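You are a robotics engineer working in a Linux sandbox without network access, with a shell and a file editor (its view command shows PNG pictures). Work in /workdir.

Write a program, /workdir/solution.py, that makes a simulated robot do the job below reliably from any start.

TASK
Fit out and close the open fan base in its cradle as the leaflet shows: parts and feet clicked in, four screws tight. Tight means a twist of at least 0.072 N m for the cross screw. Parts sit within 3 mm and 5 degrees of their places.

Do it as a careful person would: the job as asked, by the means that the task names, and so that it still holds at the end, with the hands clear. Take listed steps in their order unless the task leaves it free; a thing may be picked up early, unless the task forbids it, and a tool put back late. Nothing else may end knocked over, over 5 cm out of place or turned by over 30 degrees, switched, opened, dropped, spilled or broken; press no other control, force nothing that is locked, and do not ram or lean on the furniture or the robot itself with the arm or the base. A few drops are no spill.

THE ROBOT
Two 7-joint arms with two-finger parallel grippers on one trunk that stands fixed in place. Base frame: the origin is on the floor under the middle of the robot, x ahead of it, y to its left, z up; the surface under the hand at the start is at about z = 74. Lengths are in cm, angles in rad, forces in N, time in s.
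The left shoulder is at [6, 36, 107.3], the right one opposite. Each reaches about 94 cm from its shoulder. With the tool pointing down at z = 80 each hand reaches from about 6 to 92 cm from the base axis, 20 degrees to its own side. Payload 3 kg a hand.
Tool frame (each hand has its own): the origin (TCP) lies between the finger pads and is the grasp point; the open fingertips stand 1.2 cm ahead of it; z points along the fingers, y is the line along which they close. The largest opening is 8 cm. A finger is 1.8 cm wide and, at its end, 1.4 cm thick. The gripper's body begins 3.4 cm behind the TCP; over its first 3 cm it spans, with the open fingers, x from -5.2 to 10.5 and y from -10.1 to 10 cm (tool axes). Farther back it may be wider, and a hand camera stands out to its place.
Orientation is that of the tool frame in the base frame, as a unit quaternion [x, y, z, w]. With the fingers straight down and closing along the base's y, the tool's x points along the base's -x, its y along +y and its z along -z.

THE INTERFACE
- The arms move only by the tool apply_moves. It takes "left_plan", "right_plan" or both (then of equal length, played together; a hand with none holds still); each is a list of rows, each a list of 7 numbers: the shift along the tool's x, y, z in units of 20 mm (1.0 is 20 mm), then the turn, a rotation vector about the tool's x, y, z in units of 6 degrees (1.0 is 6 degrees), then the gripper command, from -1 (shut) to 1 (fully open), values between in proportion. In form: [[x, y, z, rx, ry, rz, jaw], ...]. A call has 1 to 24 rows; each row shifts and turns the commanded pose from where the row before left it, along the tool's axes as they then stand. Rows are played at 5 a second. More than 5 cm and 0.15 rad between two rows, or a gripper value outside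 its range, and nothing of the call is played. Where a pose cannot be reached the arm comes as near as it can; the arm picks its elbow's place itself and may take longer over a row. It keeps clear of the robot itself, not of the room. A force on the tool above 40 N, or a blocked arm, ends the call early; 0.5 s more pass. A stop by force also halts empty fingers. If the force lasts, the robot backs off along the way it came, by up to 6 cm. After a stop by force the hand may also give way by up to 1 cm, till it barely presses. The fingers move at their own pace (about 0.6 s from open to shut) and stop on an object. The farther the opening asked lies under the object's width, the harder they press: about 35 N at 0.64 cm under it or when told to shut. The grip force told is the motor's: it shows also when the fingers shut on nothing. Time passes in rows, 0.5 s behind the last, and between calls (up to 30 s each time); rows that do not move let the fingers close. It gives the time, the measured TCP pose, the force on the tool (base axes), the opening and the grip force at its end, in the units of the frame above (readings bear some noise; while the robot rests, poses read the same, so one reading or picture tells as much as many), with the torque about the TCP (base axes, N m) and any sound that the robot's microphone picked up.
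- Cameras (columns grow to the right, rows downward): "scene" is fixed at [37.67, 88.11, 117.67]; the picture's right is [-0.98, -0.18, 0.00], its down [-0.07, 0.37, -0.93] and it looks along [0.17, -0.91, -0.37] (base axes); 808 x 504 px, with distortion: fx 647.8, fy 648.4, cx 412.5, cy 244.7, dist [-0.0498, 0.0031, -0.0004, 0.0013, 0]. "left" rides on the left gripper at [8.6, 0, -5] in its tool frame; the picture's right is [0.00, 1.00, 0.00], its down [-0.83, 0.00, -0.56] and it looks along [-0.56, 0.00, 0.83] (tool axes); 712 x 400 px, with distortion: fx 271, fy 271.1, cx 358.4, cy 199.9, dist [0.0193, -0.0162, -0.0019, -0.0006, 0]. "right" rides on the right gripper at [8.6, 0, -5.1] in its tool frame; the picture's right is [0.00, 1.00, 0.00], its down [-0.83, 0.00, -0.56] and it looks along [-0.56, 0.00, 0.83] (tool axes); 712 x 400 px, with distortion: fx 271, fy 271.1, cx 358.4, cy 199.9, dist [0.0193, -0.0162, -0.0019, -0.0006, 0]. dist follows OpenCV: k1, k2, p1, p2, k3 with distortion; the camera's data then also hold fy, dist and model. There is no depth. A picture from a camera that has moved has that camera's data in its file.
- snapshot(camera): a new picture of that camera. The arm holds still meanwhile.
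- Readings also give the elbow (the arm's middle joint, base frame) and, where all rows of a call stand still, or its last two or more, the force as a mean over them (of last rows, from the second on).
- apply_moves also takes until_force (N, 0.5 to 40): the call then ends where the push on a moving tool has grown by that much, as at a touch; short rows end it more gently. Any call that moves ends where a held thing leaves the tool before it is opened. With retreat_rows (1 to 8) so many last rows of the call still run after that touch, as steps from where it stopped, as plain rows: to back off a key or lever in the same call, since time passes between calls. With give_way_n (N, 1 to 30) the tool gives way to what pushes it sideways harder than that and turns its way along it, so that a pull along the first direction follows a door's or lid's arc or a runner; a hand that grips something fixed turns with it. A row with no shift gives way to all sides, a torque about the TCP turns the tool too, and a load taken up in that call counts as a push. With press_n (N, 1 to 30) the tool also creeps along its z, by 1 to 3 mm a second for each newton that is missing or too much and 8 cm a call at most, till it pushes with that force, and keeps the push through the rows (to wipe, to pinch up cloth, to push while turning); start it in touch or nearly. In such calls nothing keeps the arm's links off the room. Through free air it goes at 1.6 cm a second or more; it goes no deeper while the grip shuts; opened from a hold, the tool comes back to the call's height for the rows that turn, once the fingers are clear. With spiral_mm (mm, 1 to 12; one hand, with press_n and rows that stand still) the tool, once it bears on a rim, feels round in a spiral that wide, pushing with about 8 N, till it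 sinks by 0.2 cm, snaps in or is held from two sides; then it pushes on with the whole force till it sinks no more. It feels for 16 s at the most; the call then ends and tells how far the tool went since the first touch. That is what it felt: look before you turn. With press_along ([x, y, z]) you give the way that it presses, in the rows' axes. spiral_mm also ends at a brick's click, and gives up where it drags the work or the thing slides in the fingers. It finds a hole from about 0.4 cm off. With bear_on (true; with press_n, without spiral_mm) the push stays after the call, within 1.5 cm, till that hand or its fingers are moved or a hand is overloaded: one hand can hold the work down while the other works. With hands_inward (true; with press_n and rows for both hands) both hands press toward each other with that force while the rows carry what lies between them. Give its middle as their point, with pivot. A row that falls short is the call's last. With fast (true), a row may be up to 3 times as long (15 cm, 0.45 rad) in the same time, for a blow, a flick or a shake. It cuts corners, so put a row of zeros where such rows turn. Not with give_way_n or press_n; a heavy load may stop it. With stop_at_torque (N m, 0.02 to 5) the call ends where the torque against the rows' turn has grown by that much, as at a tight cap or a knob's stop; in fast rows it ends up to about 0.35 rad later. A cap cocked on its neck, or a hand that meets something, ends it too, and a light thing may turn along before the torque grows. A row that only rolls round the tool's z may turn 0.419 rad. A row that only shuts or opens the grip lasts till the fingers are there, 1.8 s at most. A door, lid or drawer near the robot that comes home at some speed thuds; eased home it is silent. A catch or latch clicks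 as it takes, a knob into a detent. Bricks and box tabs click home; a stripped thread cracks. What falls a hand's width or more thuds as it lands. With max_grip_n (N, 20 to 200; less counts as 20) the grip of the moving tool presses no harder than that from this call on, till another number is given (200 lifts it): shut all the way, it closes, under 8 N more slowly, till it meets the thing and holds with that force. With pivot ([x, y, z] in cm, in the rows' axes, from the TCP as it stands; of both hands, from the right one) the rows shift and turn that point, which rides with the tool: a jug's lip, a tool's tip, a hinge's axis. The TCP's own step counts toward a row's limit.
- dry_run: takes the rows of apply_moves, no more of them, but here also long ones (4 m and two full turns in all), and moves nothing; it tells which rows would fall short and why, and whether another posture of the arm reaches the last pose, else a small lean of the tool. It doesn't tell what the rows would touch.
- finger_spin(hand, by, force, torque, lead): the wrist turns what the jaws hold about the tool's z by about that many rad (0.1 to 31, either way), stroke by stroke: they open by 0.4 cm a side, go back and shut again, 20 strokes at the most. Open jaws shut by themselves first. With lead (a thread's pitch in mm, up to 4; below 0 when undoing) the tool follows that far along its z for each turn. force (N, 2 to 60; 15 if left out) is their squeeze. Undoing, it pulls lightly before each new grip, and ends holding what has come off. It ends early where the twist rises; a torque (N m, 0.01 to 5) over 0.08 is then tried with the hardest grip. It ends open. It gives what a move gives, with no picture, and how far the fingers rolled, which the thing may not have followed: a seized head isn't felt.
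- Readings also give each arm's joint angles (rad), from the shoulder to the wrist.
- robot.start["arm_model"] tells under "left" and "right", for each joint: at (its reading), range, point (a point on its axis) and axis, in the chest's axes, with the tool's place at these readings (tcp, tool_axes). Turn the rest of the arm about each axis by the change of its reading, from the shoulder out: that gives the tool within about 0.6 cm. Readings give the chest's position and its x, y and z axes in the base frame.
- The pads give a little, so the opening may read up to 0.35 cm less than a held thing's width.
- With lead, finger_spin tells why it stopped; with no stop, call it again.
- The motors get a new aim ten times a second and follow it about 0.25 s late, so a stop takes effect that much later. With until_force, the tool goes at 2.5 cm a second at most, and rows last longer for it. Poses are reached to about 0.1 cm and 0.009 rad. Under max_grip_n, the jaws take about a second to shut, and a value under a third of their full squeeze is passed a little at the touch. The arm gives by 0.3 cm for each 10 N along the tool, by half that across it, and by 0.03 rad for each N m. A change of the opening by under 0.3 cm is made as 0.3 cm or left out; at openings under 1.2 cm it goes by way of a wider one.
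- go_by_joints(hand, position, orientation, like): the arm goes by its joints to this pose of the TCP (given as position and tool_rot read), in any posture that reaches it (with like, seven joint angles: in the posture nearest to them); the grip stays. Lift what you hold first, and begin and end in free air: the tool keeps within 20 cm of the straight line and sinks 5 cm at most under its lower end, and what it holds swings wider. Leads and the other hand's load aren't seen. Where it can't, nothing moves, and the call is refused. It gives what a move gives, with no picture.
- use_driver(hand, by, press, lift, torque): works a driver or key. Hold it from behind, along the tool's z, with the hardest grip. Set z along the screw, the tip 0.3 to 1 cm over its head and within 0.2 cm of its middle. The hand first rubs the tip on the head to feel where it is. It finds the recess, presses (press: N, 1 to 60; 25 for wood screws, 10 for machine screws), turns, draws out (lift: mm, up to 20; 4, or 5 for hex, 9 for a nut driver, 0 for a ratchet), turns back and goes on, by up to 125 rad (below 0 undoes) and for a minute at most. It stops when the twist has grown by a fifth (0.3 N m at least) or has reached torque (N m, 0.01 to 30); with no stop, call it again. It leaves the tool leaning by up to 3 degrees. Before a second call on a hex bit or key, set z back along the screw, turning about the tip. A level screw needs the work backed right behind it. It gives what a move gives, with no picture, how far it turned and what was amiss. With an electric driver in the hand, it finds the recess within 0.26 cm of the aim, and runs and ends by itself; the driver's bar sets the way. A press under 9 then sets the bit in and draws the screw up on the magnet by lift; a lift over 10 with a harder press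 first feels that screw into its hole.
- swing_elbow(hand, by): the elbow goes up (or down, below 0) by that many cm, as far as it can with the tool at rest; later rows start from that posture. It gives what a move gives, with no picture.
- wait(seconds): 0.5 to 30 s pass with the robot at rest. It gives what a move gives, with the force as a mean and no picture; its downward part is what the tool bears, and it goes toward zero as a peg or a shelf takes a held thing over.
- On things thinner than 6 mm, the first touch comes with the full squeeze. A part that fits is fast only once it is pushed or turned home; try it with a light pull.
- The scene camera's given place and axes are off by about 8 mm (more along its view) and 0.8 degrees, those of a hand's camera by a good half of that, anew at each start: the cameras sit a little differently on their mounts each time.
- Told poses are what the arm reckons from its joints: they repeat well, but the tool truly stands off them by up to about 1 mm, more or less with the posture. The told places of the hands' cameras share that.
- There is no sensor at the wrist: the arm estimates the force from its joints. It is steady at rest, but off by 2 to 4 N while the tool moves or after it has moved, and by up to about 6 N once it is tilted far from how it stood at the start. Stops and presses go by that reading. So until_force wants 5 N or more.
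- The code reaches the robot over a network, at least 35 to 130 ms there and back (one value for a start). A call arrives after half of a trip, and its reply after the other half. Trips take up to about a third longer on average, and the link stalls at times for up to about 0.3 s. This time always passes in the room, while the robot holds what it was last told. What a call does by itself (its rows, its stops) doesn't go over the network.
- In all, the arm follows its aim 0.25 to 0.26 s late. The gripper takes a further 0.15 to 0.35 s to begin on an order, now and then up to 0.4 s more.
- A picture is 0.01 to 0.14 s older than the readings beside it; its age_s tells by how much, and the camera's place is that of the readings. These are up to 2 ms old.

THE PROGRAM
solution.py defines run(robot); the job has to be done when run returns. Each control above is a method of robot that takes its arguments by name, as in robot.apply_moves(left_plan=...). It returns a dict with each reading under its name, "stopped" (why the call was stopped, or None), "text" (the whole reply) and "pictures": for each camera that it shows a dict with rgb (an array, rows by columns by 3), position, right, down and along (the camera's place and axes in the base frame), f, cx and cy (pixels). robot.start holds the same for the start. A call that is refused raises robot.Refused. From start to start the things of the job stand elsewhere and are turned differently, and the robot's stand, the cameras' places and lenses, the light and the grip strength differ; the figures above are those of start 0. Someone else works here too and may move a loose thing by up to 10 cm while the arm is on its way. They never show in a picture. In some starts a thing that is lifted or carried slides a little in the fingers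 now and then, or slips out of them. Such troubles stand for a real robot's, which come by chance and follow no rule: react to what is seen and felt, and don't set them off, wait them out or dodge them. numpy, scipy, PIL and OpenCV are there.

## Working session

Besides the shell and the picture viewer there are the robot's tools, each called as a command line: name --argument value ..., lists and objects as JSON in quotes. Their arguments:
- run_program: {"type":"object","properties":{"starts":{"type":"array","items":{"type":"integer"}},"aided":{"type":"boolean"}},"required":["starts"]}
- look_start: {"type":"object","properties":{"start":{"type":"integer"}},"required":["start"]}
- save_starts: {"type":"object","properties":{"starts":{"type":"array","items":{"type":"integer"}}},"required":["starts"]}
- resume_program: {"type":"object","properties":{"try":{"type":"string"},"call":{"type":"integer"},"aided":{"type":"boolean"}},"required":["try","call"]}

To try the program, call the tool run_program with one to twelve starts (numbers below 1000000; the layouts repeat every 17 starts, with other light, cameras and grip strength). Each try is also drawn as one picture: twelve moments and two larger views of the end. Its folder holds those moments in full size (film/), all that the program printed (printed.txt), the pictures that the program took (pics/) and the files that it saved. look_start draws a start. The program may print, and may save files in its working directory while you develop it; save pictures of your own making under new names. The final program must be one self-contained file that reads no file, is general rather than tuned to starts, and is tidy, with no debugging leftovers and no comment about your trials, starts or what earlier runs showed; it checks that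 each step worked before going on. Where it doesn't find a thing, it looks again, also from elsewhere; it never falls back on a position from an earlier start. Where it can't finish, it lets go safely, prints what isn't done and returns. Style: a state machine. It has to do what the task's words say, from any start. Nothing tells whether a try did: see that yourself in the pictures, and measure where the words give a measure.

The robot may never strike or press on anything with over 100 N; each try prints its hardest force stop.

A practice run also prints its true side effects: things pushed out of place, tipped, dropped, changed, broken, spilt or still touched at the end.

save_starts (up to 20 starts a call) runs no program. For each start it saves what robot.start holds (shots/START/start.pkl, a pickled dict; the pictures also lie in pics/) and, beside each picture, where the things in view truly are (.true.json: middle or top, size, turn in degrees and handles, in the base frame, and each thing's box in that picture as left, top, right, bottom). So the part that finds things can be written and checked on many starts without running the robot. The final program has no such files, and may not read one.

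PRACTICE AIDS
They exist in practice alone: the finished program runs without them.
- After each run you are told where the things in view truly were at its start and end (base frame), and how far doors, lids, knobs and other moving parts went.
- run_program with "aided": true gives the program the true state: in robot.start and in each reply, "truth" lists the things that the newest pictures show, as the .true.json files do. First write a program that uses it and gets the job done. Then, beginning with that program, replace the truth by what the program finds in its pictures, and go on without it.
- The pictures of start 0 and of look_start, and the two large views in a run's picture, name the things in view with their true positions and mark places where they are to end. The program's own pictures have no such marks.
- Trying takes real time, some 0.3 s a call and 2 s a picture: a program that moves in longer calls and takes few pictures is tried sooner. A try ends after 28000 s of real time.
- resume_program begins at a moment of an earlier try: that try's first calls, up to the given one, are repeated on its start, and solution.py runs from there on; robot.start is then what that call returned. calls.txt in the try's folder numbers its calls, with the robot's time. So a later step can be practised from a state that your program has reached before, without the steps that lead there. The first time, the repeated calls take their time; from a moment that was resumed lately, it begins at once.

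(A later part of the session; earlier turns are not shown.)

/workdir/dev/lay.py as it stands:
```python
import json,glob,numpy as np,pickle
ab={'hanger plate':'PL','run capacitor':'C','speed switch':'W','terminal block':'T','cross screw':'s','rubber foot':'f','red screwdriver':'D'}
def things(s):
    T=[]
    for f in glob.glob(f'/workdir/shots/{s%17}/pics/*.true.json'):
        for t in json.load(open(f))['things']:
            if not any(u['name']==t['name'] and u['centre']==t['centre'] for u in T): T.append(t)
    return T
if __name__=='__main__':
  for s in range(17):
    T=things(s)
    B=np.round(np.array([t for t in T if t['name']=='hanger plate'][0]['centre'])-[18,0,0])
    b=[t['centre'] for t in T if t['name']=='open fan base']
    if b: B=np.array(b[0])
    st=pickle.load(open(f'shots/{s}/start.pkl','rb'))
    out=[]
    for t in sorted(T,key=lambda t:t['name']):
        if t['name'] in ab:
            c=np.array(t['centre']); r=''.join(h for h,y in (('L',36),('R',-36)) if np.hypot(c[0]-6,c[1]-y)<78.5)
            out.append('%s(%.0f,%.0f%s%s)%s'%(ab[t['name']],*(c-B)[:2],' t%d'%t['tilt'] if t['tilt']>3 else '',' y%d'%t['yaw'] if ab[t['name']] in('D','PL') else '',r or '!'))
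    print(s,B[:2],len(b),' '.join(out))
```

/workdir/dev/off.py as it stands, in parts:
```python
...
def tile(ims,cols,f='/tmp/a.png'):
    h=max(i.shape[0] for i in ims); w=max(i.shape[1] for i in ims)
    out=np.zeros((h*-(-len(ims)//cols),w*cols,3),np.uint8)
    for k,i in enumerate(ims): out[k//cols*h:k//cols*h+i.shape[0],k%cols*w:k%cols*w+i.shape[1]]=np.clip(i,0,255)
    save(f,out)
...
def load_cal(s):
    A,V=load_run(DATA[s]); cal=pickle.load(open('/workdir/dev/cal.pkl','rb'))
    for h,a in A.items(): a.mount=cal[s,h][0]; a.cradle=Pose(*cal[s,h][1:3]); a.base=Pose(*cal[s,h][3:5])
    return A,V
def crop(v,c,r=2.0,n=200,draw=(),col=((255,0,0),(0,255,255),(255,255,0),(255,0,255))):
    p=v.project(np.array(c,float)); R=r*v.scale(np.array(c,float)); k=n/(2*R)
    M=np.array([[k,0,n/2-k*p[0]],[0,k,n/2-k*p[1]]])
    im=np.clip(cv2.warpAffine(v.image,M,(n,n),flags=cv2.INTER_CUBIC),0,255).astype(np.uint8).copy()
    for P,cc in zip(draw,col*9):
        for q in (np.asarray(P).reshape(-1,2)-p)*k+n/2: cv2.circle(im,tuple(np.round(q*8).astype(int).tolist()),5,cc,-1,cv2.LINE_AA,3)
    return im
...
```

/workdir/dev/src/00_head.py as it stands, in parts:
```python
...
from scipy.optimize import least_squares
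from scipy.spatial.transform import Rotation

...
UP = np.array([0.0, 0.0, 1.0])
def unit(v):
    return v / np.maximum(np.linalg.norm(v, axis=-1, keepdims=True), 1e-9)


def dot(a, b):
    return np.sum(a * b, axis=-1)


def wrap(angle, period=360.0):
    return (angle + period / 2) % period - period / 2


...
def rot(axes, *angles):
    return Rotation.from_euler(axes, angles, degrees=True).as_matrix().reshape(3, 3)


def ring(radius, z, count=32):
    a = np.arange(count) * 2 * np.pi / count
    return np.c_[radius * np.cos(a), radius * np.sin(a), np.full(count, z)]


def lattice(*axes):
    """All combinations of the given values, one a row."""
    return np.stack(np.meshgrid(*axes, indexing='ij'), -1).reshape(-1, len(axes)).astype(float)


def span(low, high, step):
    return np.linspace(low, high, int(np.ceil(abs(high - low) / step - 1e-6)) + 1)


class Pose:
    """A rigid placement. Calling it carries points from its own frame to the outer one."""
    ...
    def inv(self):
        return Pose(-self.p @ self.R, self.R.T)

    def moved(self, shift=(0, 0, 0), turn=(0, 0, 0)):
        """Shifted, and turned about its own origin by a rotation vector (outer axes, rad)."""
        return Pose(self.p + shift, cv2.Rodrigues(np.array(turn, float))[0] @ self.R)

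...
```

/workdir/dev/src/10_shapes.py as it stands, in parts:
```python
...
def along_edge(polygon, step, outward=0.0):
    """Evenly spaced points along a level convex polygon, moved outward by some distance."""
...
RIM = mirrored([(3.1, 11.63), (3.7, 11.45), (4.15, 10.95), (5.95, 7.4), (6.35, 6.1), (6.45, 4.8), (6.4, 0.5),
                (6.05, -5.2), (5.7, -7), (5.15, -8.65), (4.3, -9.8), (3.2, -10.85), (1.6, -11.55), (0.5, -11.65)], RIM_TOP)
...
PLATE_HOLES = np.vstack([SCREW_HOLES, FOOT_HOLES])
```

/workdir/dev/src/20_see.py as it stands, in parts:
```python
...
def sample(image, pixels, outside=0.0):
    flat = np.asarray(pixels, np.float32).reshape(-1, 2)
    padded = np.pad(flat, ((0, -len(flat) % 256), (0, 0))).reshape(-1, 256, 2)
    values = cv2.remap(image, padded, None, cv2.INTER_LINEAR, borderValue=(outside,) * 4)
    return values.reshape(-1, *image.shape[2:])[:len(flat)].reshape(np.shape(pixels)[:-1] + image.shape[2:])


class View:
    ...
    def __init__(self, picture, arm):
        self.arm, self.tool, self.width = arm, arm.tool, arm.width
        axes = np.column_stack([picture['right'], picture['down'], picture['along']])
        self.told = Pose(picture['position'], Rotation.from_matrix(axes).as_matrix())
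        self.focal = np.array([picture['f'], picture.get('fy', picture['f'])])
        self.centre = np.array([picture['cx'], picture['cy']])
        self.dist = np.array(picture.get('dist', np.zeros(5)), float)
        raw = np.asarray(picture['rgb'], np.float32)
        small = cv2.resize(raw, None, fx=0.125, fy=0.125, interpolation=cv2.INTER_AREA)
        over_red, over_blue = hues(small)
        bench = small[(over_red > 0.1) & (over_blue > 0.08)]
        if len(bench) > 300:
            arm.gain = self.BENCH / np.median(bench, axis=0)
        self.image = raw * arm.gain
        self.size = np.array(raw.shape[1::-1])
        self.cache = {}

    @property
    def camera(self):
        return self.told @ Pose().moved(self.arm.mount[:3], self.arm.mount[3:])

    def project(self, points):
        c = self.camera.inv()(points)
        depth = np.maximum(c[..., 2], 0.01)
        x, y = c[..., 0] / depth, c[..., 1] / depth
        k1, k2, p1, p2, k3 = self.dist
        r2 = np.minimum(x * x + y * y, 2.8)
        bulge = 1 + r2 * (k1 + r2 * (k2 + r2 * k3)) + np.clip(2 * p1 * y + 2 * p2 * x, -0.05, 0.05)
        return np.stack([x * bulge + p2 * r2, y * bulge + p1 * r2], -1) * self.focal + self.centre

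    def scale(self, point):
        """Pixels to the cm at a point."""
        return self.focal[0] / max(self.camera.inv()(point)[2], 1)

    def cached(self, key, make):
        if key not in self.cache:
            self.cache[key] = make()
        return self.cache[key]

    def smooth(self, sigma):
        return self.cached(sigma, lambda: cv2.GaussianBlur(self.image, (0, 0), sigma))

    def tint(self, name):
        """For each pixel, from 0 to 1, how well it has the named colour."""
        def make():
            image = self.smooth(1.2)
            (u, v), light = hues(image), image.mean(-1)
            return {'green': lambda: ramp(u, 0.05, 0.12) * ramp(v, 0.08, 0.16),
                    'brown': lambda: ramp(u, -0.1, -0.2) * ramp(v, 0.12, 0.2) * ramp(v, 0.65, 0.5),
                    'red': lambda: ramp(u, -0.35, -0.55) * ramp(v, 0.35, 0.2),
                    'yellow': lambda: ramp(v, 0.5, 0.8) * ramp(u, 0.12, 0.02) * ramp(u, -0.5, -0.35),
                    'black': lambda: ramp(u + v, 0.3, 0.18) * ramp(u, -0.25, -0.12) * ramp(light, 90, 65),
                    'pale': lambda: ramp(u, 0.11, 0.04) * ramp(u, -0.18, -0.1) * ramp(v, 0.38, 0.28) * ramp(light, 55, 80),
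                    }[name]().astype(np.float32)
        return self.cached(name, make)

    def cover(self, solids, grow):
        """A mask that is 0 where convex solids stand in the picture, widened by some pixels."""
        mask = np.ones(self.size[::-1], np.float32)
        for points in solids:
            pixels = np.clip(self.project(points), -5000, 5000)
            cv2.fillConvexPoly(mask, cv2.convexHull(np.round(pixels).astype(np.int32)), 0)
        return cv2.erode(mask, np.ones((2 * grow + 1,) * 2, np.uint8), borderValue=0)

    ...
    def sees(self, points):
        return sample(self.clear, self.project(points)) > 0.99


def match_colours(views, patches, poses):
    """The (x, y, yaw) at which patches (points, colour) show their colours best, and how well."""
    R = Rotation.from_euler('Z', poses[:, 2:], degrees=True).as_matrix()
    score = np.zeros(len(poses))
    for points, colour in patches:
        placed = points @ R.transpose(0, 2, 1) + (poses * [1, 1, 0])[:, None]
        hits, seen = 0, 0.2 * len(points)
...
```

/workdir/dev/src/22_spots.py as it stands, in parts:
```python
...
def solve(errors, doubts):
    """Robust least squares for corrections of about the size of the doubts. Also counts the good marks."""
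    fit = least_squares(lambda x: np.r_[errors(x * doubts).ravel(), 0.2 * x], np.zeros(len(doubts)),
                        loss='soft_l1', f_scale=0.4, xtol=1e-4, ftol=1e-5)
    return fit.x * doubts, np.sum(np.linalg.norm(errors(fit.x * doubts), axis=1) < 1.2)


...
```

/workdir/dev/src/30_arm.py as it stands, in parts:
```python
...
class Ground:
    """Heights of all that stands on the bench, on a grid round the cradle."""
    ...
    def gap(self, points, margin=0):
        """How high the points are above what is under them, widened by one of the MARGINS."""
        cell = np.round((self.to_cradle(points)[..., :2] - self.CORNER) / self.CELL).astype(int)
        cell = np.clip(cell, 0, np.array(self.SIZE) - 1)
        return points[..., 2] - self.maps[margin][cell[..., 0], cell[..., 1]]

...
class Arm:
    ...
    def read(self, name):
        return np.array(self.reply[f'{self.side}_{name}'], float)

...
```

View /tmp/a.png

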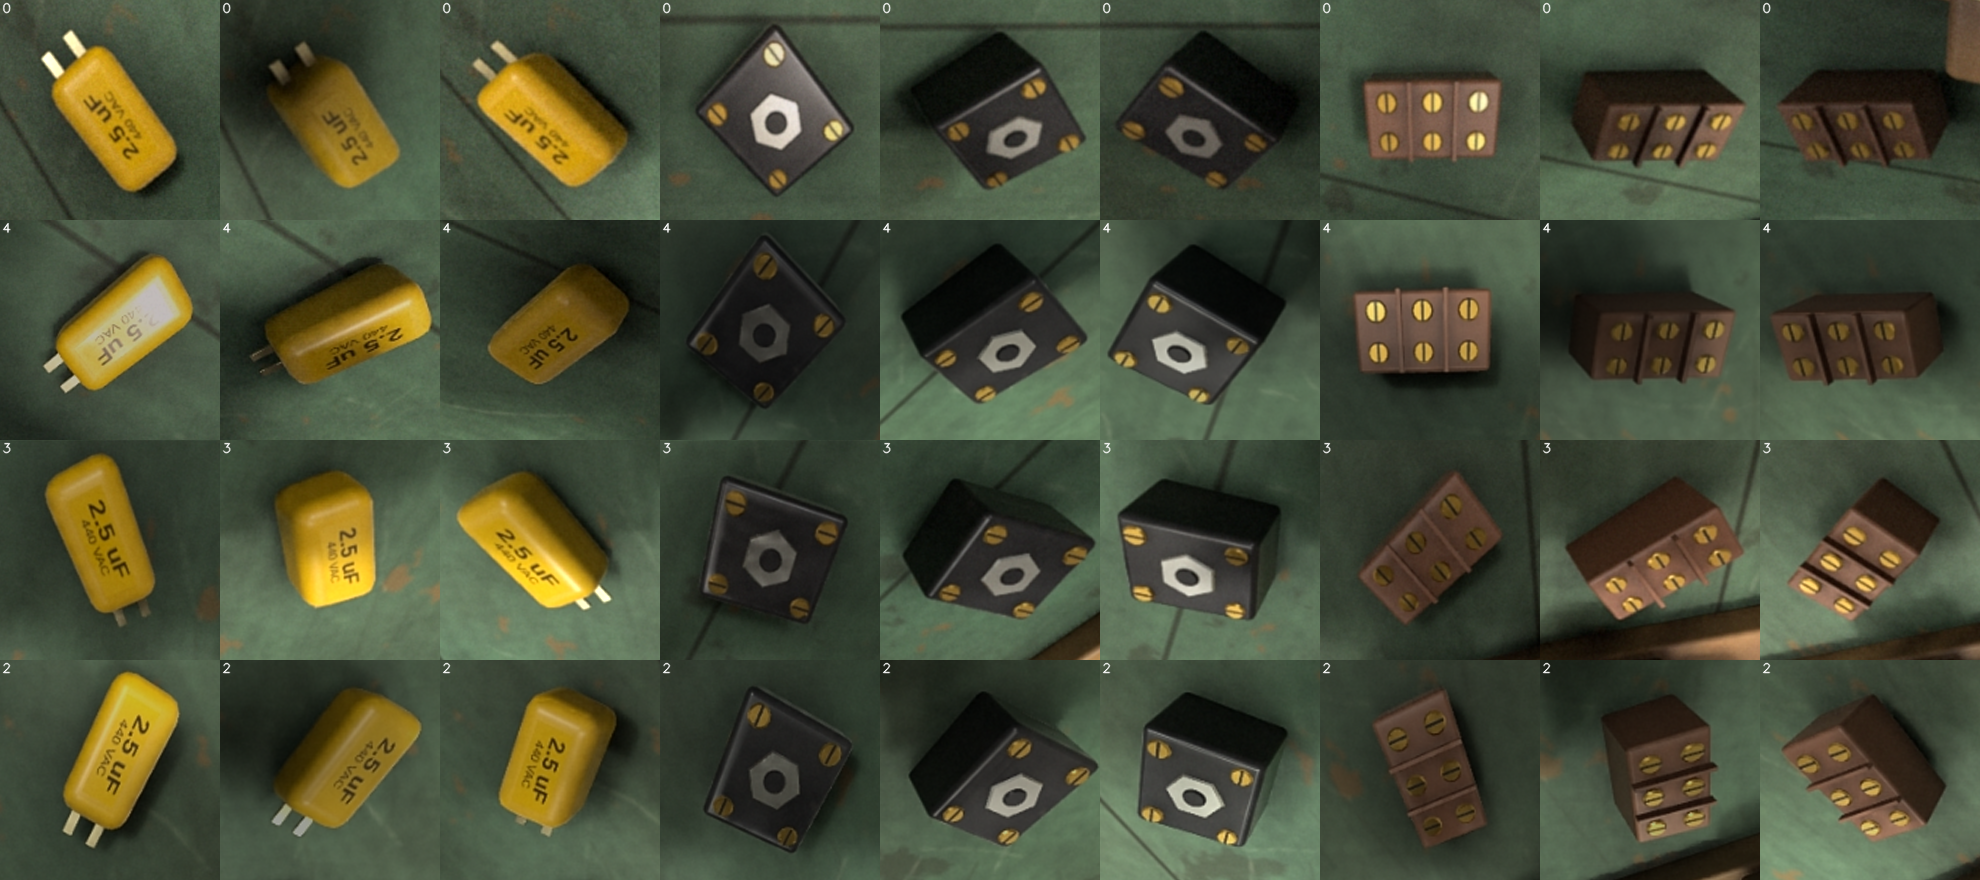

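```bash
cd /workdir/dev && cat > src/12_models.py <<'EOF'


def box(x, y, z, centre=(0, 0, 0), round_by=0.0):
    """The corners of a box of the given size, or points on its rounded corners."""
    corner = unit(lattice(*[[0, 1, 2.4]] * 3)[1:]) * round_by + np.array([x, y, z]) / 2 - round_by
    return np.unique((corner[:, None] * lattice(*[[-1, 1]] * 3)).reshape(-1, 3).round(6), axis=0) + centre


def lathe(*profile, at=(0, 0, 0), count=24):
    """A convex turned piece with a profile of (radius, z)."""
    return np.vstack([ring(radius, z, count) for radius, z in profile]) + at


class Shape:
    """A thing as convex pieces, cut up into short edges. Its z points up when it is in its place.

    Marks are flat pieces that hide nothing. Rests are the ways (turn about x, about y) in which it can lie.
    """

    def __init__(self, name, pieces, marks=(), rests=((0, 0),), period=360, step=0.25):
        self.name, self.period = name, period
        self.turns = np.array([rot('ZXY', yaw, *rest) for rest in rests
                               for yaw in (np.arange(0, 360, 12) if any(wrap(np.array(rest), 180))
                                           else np.arange(0, max(period, 1), 12))])
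        hulls = [ConvexHull(points) for points in [*pieces, *marks]]
        self.planes = [np.unique(hull.equations.round(4), axis=0) for hull in hulls[:len(pieces)]]
        self.corners = np.vstack(pieces)
        self.radius = np.linalg.norm(self.corners, axis=1).max()
        rows = []
        for hull in hulls:
            normals = hull.equations[:, :3]
            for face, k in np.argwhere(hull.neighbors > np.arange(len(normals))[:, None]):
                other = hull.neighbors[face, k]
                a, b = hull.points[np.delete(hull.simplices[face], k)]
                count = int(np.linalg.norm(b - a) / step + 0.9)
                if normals[face] @ normals[other] < 0.9999:
                    rows += [(a + (b - a) * (i + 0.5) / count, (b - a) / count, normals[face], normals[other])
                             for i in range(count)]
        self.points, self.edges, *self.faces = np.array(rows).transpose(1, 0, 2)

    def outline(self, view, pose):
        """The edges that a view shows: their points, their normals in the picture, their weights."""
        rays = pose.inv()(view.camera.p) - self.points
        one, other = (dot(rays, normals) > 0 for normals in self.faces)
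        weights = (one ^ other) + 0.5 * (one & other & (dot(*self.faces) < 0.75))
        shown = np.flatnonzero(weights)
        for planes in self.planes:
            height = self.points[shown] @ planes[:, :3].T + planes[:, 3] + 0.004
            climb = rays[shown] @ planes[:, :3].T + 1e-12
            enter = np.where(climb < 0, -height / climb, 0).max(1, initial=0)
            shown = shown[enter > np.where(climb > 0, -height / climb, 1).min(1)]
        points = pose(self.points[shown])
        along = view.project(points + self.edges[shown] @ pose.R.T) - view.project(points)
        return points, unit(along[:, ::-1] * [1, -1]), weights[shown] * np.linalg.norm(along, axis=1)
EOF
cat > src/24_fit.py <<'EOF'


def agreement(view, pixels, normals, blur):
    """From -1 to 1, how well the picture has edges with these normals at these pixels."""
    x, y = normals.T
    return dot(sample(view.grain(blur), pixels), np.c_[x * x - y * y, 2 * x * y])


def rate(shape, views, pose, shifts=np.zeros((1, 3)), blur=0.0):
    """How well the pictures show the shape at a pose, for each of some shifts of it."""
    total, weight = np.zeros(len(shifts)), 10.0
    for view in views:
        points, normals, weights = shape.outline(view, pose)
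        weights = weights * view.shows(points)
        pixels = view.project(points) + (view.project(pose.p + shifts) - view.project(pose.p))[:, None]
        total += agreement(view, pixels, normals, blur) @ weights
        weight += weights.sum()
    return total / weight


def edge_offsets(view, pixels, normals, reach):
    """How far along each normal the strongest edge lies, in pixels, and how clear it is."""
    steps = span(-reach - 1, reach + 1, 0.5)
    slopes = [sample(s, pixels[:, None] + normals[:, None] * steps[:, None]) for s in view.slopes]
    strength = np.sum((slopes[0] * normals[:, :1, None] + slopes[1] * normals[:, 1:, None]) ** 2, axis=-1)
    left, middle, right = strength[:, :-2], strength[:, 1:-1], strength[:, 2:]
    merit = np.sqrt(middle) * (middle > left) * (middle >= right) * np.exp(-1.5 * (steps[1:-1] / reach) ** 2)
    best = np.arange(len(pixels)), merit.argmax(1)
    fine = (left - right)[best] / (2 * np.minimum((left - 2 * middle + right)[best], -1e-12))
    clear = middle[best] / (middle[best] + view.noise) * (merit[best] > 0)
    return steps[1:-1][best[1]] + np.clip(fine, -1, 1) * (steps[1] - steps[0]), clear


def refine(shape, views, pose, doubts, prior=None, reaches=(4, 4, 3, 2, 2, 1.5)):
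    """Draws the shape's outline onto the pictures' edges. Doubts say how far it may leave the prior pose."""
    prior, doubts = prior or pose, np.array(doubts, float) * np.r_[1, 1, 1, np.radians([1, 1, 1])]
    for reach in reaches:
        rows, gaps, trust = [], [], []
        for view in views:
            points, normals, weights = shape.outline(view, pose)
            pixels = view.project(points)
            offsets, clear = edge_offsets(view, pixels, normals, reach)
            pull = np.column_stack([dot(view.project(points + e) - pixels, normals) for e in np.eye(3) / 100]) * 100
            rows.append(np.c_[pull, np.cross(points - pose.p, pull)])
            gaps.append(offsets)
            trust.append(weights * clear * view.shows(points) / 5)
        rows, gaps, trust = map(np.concatenate, (rows, gaps, trust))
        back = np.r_[prior.p - pose.p, Rotation.from_matrix(prior.R @ pose.R.T).as_rotvec()]
        step = np.zeros(6)
        for scale in (reach, reach / 2, reach / 3):
            w = trust / (1 + ((gaps - rows @ step) / scale) ** 2)
            step = np.linalg.solve(rows.T @ (rows * w[:, None]) + np.diag(doubts ** -2),
                                   rows.T @ (w * gaps) + back / doubts ** 2)
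        pose = pose.moved(step[:3], step[3:])
    return pose
EOF
python - <<'EOF'
import re
p='/workdir/dev/src/00_head.py'; s=open(p).read()
s=s.replace("from scipy.spatial.transform","from scipy.spatial import ConvexHull\nfrom scipy.spatial.transform"); open(p,'w').write(s)
p='/workdir/dev/src/20_see.py'; s=open(p).read()
s=s.replace('''    def cover(self, solids, grow):''','''    @property
    def slopes(self):
        """The slopes of the colours along the rows and the columns; hue counts more than brightness."""
        def make():
            logs = np.sqrt(self.smooth(0.8) + 10)
            logs = logs + 2 * cv2.GaussianBlur(logs - logs.mean(-1, keepdims=True), (0, 0), 0.6)
            return [cv2.Sobel(logs, cv2.CV_32F, *order, scale=1 / 8) for order in ((1, 0), (0, 1))]
        return self.cached('slopes', make)

    @property
    def noise(self):
        """The squared slope from which on an edge is believed."""
        return self.cached('noise', lambda: 0.004 + 3 * float(np.median(sum(dot(s, s) for s in self.slopes)[::3, ::3])))

    def grain(self, blur):
        """For each pixel the direction of its edge, as a vector of twice that angle, long if it is clear."""
        def make():
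            if blur:
                return cv2.GaussianBlur(self.grain(0), (0, 0), blur)
            x, y = self.slopes
            xx, yy = dot(x, x), dot(y, y)
            return np.dstack([xx - yy, 2 * dot(x, y)]) / (xx + yy + self.noise)[..., None]
        return self.cached(('grain', blur), make)

    def cover(self, solids, grow):''')
s=s.replace('''        return sample(self.clear, self.project(points)) > 0.99
''','''        return sample(self.clear, self.project(points)) > 0.99

    def shows(self, points):
        """Like sees, but what stands on the bench hides points too."""
        if self.ground is None:
            return self.sees(points)
        sight = points[..., None, :] + unit(self.camera.p - points)[..., None, :] * span(0.8, 9, 0.6)[:, None]
        return self.sees(points) & (self.ground.gap(sight).min(-1) > 0)
''')
s=s.replace("        self.cache = {}\n","        self.ground = None\n        self.cache = {}\n")
s=s.replace("    padded = np.pad(flat, ((0, -len(flat) % 256), (0, 0)))","    padded = np.pad(flat, ((0, 256 - len(flat) % 256), (0, 0)))")
open(p,'w').write(s)
EOF
cat > t5.py <<'EOF'
from off import *
def mk(k,p):
    if k=='capac': return Shape(k,[box(p[0],p[1],p[2],round_by=p[3])]+[box(p[4],.7,.06,(x,-2.25,p[6])) for x in(-p[5],p[5])])
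    if k=='switch': return Shape(k,[box(p[0],p[1],p[2],round_by=p[3]),lathe((p[7],p[2]/2),(p[7],p[8]),count=6)@rot('Z',p[11]).T],[lathe((p[6],p[2]/2),(p[6],p[9]),at=c,count=12) for c in lattice([-p[4],p[4]],[-p[5],p[5]],[0])]+[lathe((p[10],p[8]),(p[10],p[8]+.01),count=12)])
    if k=='termi': return Shape(k,[box(p[0],p[1],p[2],round_by=p[3])]+[box(.1,2,.3,(x,0,p[2]/2+.15)) for x in(-.6,.6)],[lathe((p[6],p[2]/2),(p[6],p[7]),at=c,count=12) for c in lattice([-p[4],0,p[4]],[-p[5],p[5]],[0])])
    if k=='foot': return Shape(k,[lathe((p[0],-p[2]/2),(p[1],p[2]/2)),lathe((p[3],-p[2]/2),(p[3],-p[2]/2-p[4]+.15),(p[5],-p[2]/2-p[4]),count=12)],step=.2)
    if k=='cross': return Shape(k,[lathe((p[0],p[1]),(p[0],p[2]),(p[3],p[4])),lathe((p[5],p[1]),(p[5],p[6]),count=12)],[lathe((p[7],p[4]),(p[7],p[4]+.005),count=16)],step=.12)
P0={'capac':[2,3.8,1.8,.35,.35,.4,.4],'switch':[3,3.4,1.9,.1,1.05,1.25,.3,.78,1.1,1.05,.3,30],'termi':[3.6,2,1.6,.08,1.2,.5,.27,.9],'foot':[.9,.8,1.35,.2,.55,.12],'cross':[.43,.42,.72,.37,.8,.22,-.8,.27]}
YAW={'capac':90,'switch':90,'termi':90,'foot':0,'cross':0}
def cases(k,S):
    out=[]
    for s in S:
        A,V=load_cal(s)
        for t in things(s):
            if k in t['name'] and t['tilt']<3:
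                W=[v for v in V if v.tag!='tour' and np.allclose(v.tag[1],t['centre'])]
                if not W: continue
                for v in W: v.ground=Ground(v.arm.cradle)
                q=Pose(t['centre'],rot('Z',t['yaw']+YAW[k]))
                if k=='capac': q=q@Pose((0,.35,0))
                out.append((s,W,q))
    return out
def show(sh,W,q,r,n=200):
    o=[]
    for v in W:
        p,_,w=sh.outline(v,q); o.append(crop(v,q.p,r,n,[v.project(p[v.shows(p)])]))
    return o
if __name__=='__main__':
  I=[]
  for k in P0:
    sh=mk(k,P0[k]); print(k,len(sh.points),[len(p) for p in sh.planes])
    for s,W,q in cases(k,(0,4))[:2]:
        t=time.time(); r=refine(sh,W,q,[.5]*3+[5]*3); print(s,q.p,r.p,'%.1f %.1f %.1f'%(q.yaw,r.yaw,r.tilt),rate(sh,W,q),rate(sh,W,r),'%.2f'%(time.time()-t),W[0].noise)
        I+=show(sh,W,r,sh.radius*1.15,300)
  tile(I,6)
EOF
python t5.py
```

```text
capac 864 [246, 6, 6]
0 [66.25 34.85 74.9 ] [66.16 34.81 74.74] -171.0 -170.5 4.0 [0.4] [0.75] 0.15 0.09479485945403576
4 [41.92 -8.54 74.9 ] [41.86 -8.61 74.72] -113.0 -113.2 1.3 [0.68] [0.74] 0.14 0.0487981795296073
switch 1198 [246, 8]
0 [40.8 10.6 75. ] [40.73 10.48 75.07] -47.0 -47.1 1.7 [0.36] [0.71] 0.17 0.05720236459374428
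4 [42.1 19.4 75. ] [41.9  19.42 75.05] 168.0 167.4 1.8 [0.38] [0.68] 0.17 0.029262240320444107
termi 1176 [246, 6, 6]
0 [46.1 19.6 74.9] [45.98 19.54 74.86] 105.0 105.2 3.1 [0.33] [0.61] 0.16 0.06481530079245568
4 [54.7 26.2 74.9] [54.56 26.16 74.95] -29.0 -28.9 1.7 [0.25] [0.69] 0.16 0.03397885458171368
foot 312 [26, 26]
0 [76.3  8.2 75.1] [76.19  8.19 75.24] 172.0 172.9 3.4 [0.32] [0.69] 0.16 0.07267792829871178
0 [77.6 -5.3 75. ] [77.57 -5.23 75.11] 141.0 138.8 3.5 [0.48] [0.66] 0.14 0.0411893085539341
cross 356 [50, 14]
0 [ 45.8 -16.2  74.8] [ 45.8  -16.14  74.75] -137.0 -137.7 3.4 [0.65] [0.66] 0.15 0.04538841293752194
0 [78.  11.7 76.1] [77.91 11.67 76.03] -107.0 -106.6 0.4 [0.51] [0.59] 0.14 0.09004998141527176
```

View /tmp/a.png

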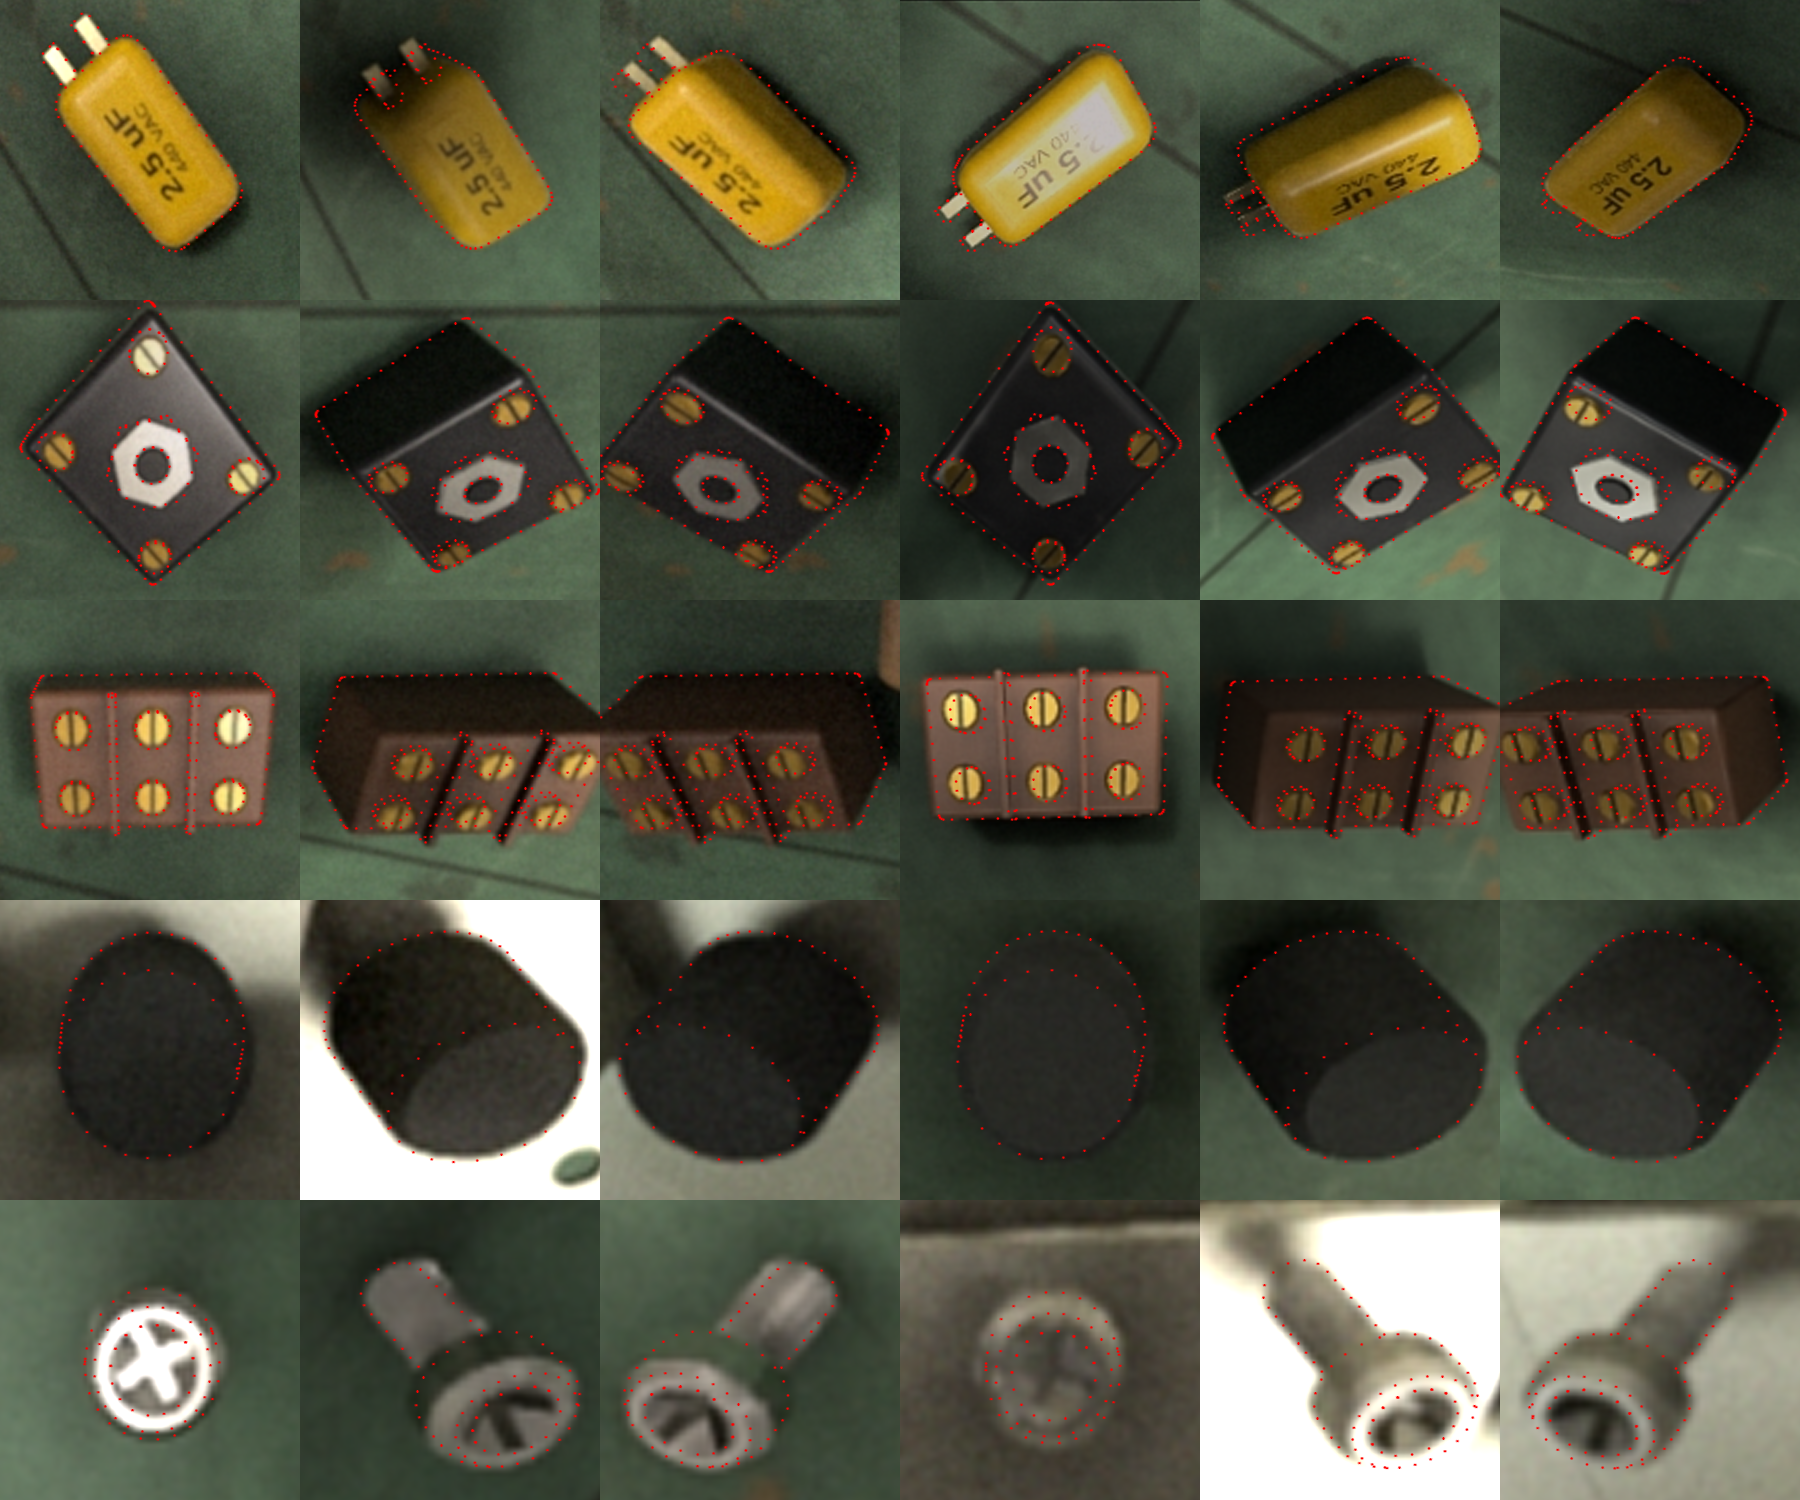

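```bash
cd /workdir/dev && cat > t6.py <<'EOF'
from t5 import *
def disc(r,c,count=12): return lathe((r,0),(r,.003),at=c,count=count)
def mk(k,p):
    # z=0 is the bottom
    if k=='capac': return Shape(k,[box(p[0],p[1],p[2],(0,0,p[2]/2),round_by=p[3])]+[box(p[4],.7,.06,(x,-2.25,p[6])) for x in(-p[5],p[5])])
    if k=='switch': return Shape(k,[box(p[0],p[1],p[2],(0,0,p[2]/2))],[disc(p[5],c) for c in lattice([-p[3],p[3]],[-p[4],p[4]],[p[6]])]+[disc(p[7],(0,0,p[8]),6)@rot('Z',30).T,disc(p[9],(0,0,p[8]))])
    if k=='termi': return Shape(k,[box(p[0],p[1],p[2],(0,0,p[2]/2))]+[box(p[7],p[1],p[8]-p[2],(x,0,(p[2]+p[8])/2)) for x in(-p[9],p[9])],[disc(p[5],c) for c in lattice([-p[3],0,p[3]],[-p[4],p[4]],[p[6]])])
    if k=='foot': return Shape(k,[lathe((p[0],p[2]),(p[1],p[3])),lathe((.2,p[2]),(.2,.15),(.1,0),count=12)],step=.2)
    if k=='cross': return Shape(k,[lathe((p[0],p[1]),(p[0],p[2]),(p[3],p[4])),lathe((p[5],p[1]),(p[5],p[6]),count=12)],[disc(p[7],(0,0,p[4]),16)],step=.12)
P0={'capac':[2,3.8,1.8,.35,.3,.4,1.0],'switch':[2.95,3.35,1.95,1.05,1.25,.3,2.05,.78,2.1,.3],'termi':[3.6,2,1.6,1.2,.5,.27,1.68,.1,1.9,.6],'foot':[.9,.8,.5,1.9],'cross':[.45,1.2,1.52,.37,1.6,.24,0,.27]}
H={'capac':.9,'switch':1.02,'termi':.93,'foot':.97,'cross':.8}
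def sharp(sh,W,q):
    a=b=0
    for v in W:
        p,n,w=sh.outline(v,q); w=w*v.sees(p); o,c=edge_offsets(v,v.project(p),n,3); a+=(w*c/(1+(o/.8)**2)).sum(); b+=w.sum()
    return a/b
for k in sys.argv[1:]:
    p=np.array(P0[k],float); C=cases(k,(0,2,3,4,8,10,13,16) if k not in('foot','cross') else (3,8,10,13))
    C=[(W,q@Pose((0,0,-H[k]))) for s,W,q in C]; Q=[q for W,q in C]
    for it,d in enumerate((.06,.04,.04,.02,.02,.01)):
        sh=mk(k,p); Q=[refine(sh,W,r,[.5,.5,.01,.03,.03,5],q) for (W,q),r in zip(C,Q)]
        f=lambda p:(lambda sh:np.mean([sharp(sh,W,r) for (W,q),r in zip(C,Q)]))(mk(k,p)); best=f(p)
        for i in range(len(p)):
            for sg in(1,-1):
                t=p.copy(); t[i]+=sg*d; v=f(t)
                if v>best: best,p=v,t; break
        print(k,round(best,3),p,flush=True)
    sh=mk(k,p); R=[refine(sh,W,r,[.5,.5,.5,5,5,5]) for (W,q),r in zip(C,Q)]
    print(np.array([[*(r.p-q.p-(W[0].arm.cradle.p-W[0].arm.cradle.p.round())),r.tilt,rate(sh,W,r)[0]] for (W,q),r in zip(C,R)]).T)
EOF
export OMP_NUM_THREADS=1; (python t6.py capac switch foot > /tmp/o1 &  python t6.py termi cross > /tmp/o2; wait); cat /tmp/o1 /tmp/o2
```

```text
capac 0.537 [1.94 3.74 1.74 0.41 0.3  0.4  0.94]
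capac 0.717 [1.94 3.7  1.74 0.41 0.3  0.4  0.9 ]
capac 0.72 [1.94 3.7  1.74 0.41 0.3  0.4  0.86]
capac 0.721 [1.94 3.7  1.74 0.41 0.3  0.4  0.86]
capac 0.721 [1.94 3.7  1.74 0.41 0.3  0.4  0.86]
capac 0.728 [1.95 3.7  1.73 0.42 0.3  0.4  0.86]
[[-0.04  0.01 -0.   -0.04 -0.01  0.13  0.01  0.05]
 [-0.01 -0.05 -0.06 -0.05 -0.09 -0.07 -0.11 -0.11]
 [-0.02 -0.02  0.   -0.02 -0.05  0.02  0.08 -0.03]
 [ 0.59  1.68  2.19  1.58  1.41  1.63  0.85  2.3 ]
 [ 0.88  0.92  0.87  0.91  0.91  0.89  0.91  0.9 ]]
switch 0.56 [2.89 3.29 1.95 0.99 1.19 0.3  2.11 0.72 2.16 0.3 ]
switch 0.595 [2.89 3.29 1.99 0.99 1.19 0.3  2.11 0.68 2.16 0.3 ]
switch 0.602 [2.89 3.25 1.99 0.99 1.19 0.3  2.11 0.68 2.16 0.3 ]
switch 0.621 [2.89 3.25 1.99 0.99 1.19 0.28 2.13 0.7  2.16 0.3 ]
switch 0.62 [2.89 3.25 1.99 0.99 1.19 0.28 2.13 0.7  2.16 0.3 ]
switch 0.625 [2.9  3.25 2.   1.   1.2  0.28 2.13 0.7  2.17 0.3 ]
[[-0.02 -0.01  0.08 -0.04  0.01 -0.    0.04 -0.01]
 [-0.11 -0.11 -0.05  0.02 -0.04 -0.09 -0.01 -0.1 ]
 [ 0.03  0.01  0.01  0.07 -0.03  0.02 -0.    0.01]
 [ 0.09  0.36  0.17  0.35  0.46  0.44  1.06  0.02]
 [ 0.79  0.79  0.78  0.81  0.8   0.77  0.76  0.73]]
foot 0.512 [0.9  0.74 0.44 1.84]
foot 0.575 [0.9  0.74 0.44 1.84]
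foot 0.575 [0.9  0.74 0.44 1.84]
foot 0.595 [0.9  0.76 0.44 1.82]
foot 0.6 [0.9  0.76 0.44 1.82]
foot 0.599 [0.9  0.76 0.43 1.82]
[[-0.06 -0.04 -0.04 -0.01 -0.02  0.02 -0.01 -0.05 -0.   -0.04]
 [-0.01 -0.01 -0.02 -0.    0.04  0.02  0.02  0.02 -0.03 -0.02]
 [-0.04 -0.01 -0.02  0.   -0.01  0.02 -0.02  0.02  0.03 -0.01]
 [ 0.99  0.13  0.33  0.35  0.19  0.04  0.07  0.96  0.32  1.87]
 [ 0.78  0.74  0.75  0.68  0.77  0.75  0.79  0.74  0.73  0.69]]
termi 0.458 [3.6  2.   1.66 1.26 0.5  0.27 1.74 0.1  1.96 0.6 ]
termi 0.504 [3.6  2.   1.7  1.22 0.5  0.23 1.78 0.1  1.96 0.6 ]
termi 0.569 [3.6  2.   1.74 1.22 0.5  0.23 1.82 0.1  1.96 0.6 ]
termi 0.59 [3.58 2.   1.76 1.22 0.5  0.23 1.84 0.08 1.98 0.62]
termi 0.607 [3.58 1.98 1.78 1.22 0.5  0.23 1.86 0.06 1.98 0.62]
termi 0.622 [3.57 1.98 1.79 1.21 0.5  0.24 1.87 0.05 1.99 0.61]
[[-0.05  0.    0.01 -0.02  0.03 -0.03  0.01 -0.04]
 [-0.05 -0.05  0.03 -0.05 -0.07 -0.14 -0.1  -0.  ]
 [ 0.06  0.08  0.05  0.07  0.04  0.12 -0.    0.05]
 [ 0.13  0.76  0.11  0.1   1.06  0.6   0.9   0.72]
 [ 0.76  0.78  0.73  0.8   0.78  0.71  0.66  0.79]]
cross 0.572 [0.39 1.14 1.58 0.31 1.6  0.24 0.06 0.27]
cross 0.592 [0.39 1.1  1.58 0.35 1.6  0.24 0.06 0.27]
cross 0.593 [0.39 1.1  1.58 0.35 1.6  0.24 0.06 0.27]
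cross 0.598 [0.39 1.1  1.58 0.35 1.58 0.24 0.06 0.27]
cross 0.598 [0.39 1.1  1.58 0.35 1.58 0.24 0.06 0.27]
cross 0.602 [0.39 1.1  1.57 0.35 1.57 0.25 0.07 0.26]
[[-0.   -0.08 -0.08 -0.01 -0.01  0.01 -0.01  0.02 -0.05  0.01  0.04 -0.    0.    0.1   0.09 -0.06]
 [-0.02 -0.01 -0.02 -0.01 -0.   -0.04 -0.02  0.03 -0.05  0.04  0.02 -0.03 -0.02 -0.07 -0.09 -0.09]
 [ 0.04 -0.04 -0.04  0.01 -0.03 -0.01 -0.   -0.01 -0.   -0.   -0.01  0.01  0.09  0.06 -0.05 -0.04]
 [ 0.96  0.38  0.91  0.58  0.96  0.4   1.08  0.16  1.16  0.34  0.92  2.31  1.53  2.04  1.63  2.56]
 [ 0.69  0.74  0.69  0.67  0.68  0.7   0.66  0.65  0.62  0.73  0.72  0.54  0.61  0.53  0.56  0.55]]
```

```bash
cd /workdir/dev && python - <<'EOF'
p='/workdir/dev/src/12_models.py'; s=open(p).read()
a=s.index('class Shape:'); b=s.index('        hulls = [ConvexHull')
s=s[:a]+'''def disc(radius, at, count=12):
    return lathe((radius, 0), (radius, 0.003), at=at, count=count)


class Shape:
    """A thing as convex pieces, cut up into short edges. Its z points up when it is in its place.

    Marks are flat pieces that hide nothing. Turns are the ways in which it may lie, as angles about
    z, x and y. The cue is the look by which it is first noticed.
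    """

    def __init__(self, name, cue, pieces, marks=(), turns=(), step=0.25):
        self.name, self.cue, self.pieces = name, cue, pieces
        self.turns = [rot('ZXY', *angles) for angles in turns]
'''+s[b:]
s+='''

YAWS = np.arange(0, 360, 12)
CAPACITOR = Shape('capacitor', 'yellow',
                  [box(1.96, 3.72, 1.76, round_by=0.42)] + [box(0.3, 0.7, 0.06, (x, -2.22, 0)) for x in (-0.4, 0.4)],
                  turns=lattice(YAWS, [0], [0]))
SWITCH = Shape('switch', 'black', [box(2.92, 3.3, 2.0)],
               [disc(0.28, at) for at in lattice([-1, 1], [-1.2, 1.2], [1.11])]
               + [disc(0.7, (0, 0, 1.15), 6) @ rot('Z', 30), disc(0.3, (0, 0, 1.15))],
               turns=lattice(YAWS[:15], [0], [0]))
TERMINAL = Shape('terminal block', 'brown',
                 [box(3.57, 1.97, 1.76)] + [box(0.06, 1.97, 0.2, (x, 0, 0.98)) for x in (-0.6, 0.6)],
                 [disc(0.24, at) for at in lattice([-1.2, 0, 1.2], [-0.5, 0.5], [0.96])],
                 turns=lattice(YAWS[:15], [0], [0]))
FOOT = Shape('foot', 'black', [lathe((0.9, -0.7), (0.76, 0.7)), lathe((0.2, -0.7), (0.2, -1.0), (0.1, -1.15), count=12)],
             turns=[(0, 0, 0), (0, 180, 0), *lattice(YAWS[::2], [32, 95, 140], [0])], step=0.2)
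SCREW = Shape('screw', 'glint', [lathe((0.41, 0.3), (0.41, 0.7), (0.35, 0.78)), lathe((0.24, 0.3), (0.24, -0.78), count=12)],
              [disc(0.26, (0, 0, 0.78), 16)], turns=[(0, 0, 0), (0, 180, 0), *lattice(YAWS, [80], [0])], step=0.12)
PLATE_EDGE = along_edge(RIM, 1.0, -0.42) * [1, 1, 0]
PLATE = Shape('plate', 'pale', [np.vstack([PLATE_EDGE, PLATE_EDGE - 0.1 * UP]), box(2.8, 3.2, 1.2, (0, 0.45, 0.6))],
              [disc(0.28, at) for at in PLATE_HOLES], step=0.5)
'''
open(p,'w').write(s)
p='/workdir/dev/src/20_see.py'; s=open(p).read()
s=s.replace('''                    }[name]().astype''','''                    'glint': lambda: (cv2.GaussianBlur(np.linalg.norm(self.grain(0), axis=-1), (0, 0), 3.5)
                                      - np.linalg.norm(self.grain(3.5), axis=-1)) * 1.5,
                    }[name]().astype''')
open(p,'w').write(s)
EOF
cat > t7.py <<'EOF'
from off import *
I=[]
for s in (0,4,11):
    A,V=load_cal(s); T=[v for v in V if v.tag=='tour']; C=A['left'].cradle; G=Ground(C)
    xs,ys=span(-27,27,.3),span(-46,34,.3)
    P=C(lattice(xs,ys,[0])); P[:,2]-=G.gap(P)
    t=time.time(); M={k:[] for k in('glint','black','brown')}
    for h in (.4,1.2):
        Q=P+h*UP; px=[v.project(Q) for v in T]
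        for v in T: v.ground=G
        W=np.array([v.shows(Q)/np.sum((Q-v.camera.p)**2,1)**1.5*25**3 for v in T])
        for k in M:
            S=np.array([sample(v.tint(k),p) for v,p in zip(T,px)])
            M[k].append((np.sum(np.sqrt(np.maximum(S,0))*W,0)/(W.sum(0)+.1))**2)
    print(time.time()-t)
    for k in M:
        im=cv2.resize(np.max(M[k],0).reshape(len(xs),-1)*255,None,fx=2.5,fy=2.5); im=np.dstack([im]*3).clip(0,255).astype(np.uint8)
        for t in things(s):
            if {'glint':'cross','black':'foot','brown':'termi'}[k] in t['name']:
                c=(C.inv()(t['centre'])[:2]-[-27,-46])/.3*2.5+1; cv2.circle(im,(int(c[1]),int(c[0])),14,(255,0,0))
        I.append(im)
tile(I,3)
EOF
python t7.py
```

```text
2.3402183055877686
2.0932528972625732
1.9914519786834717
```

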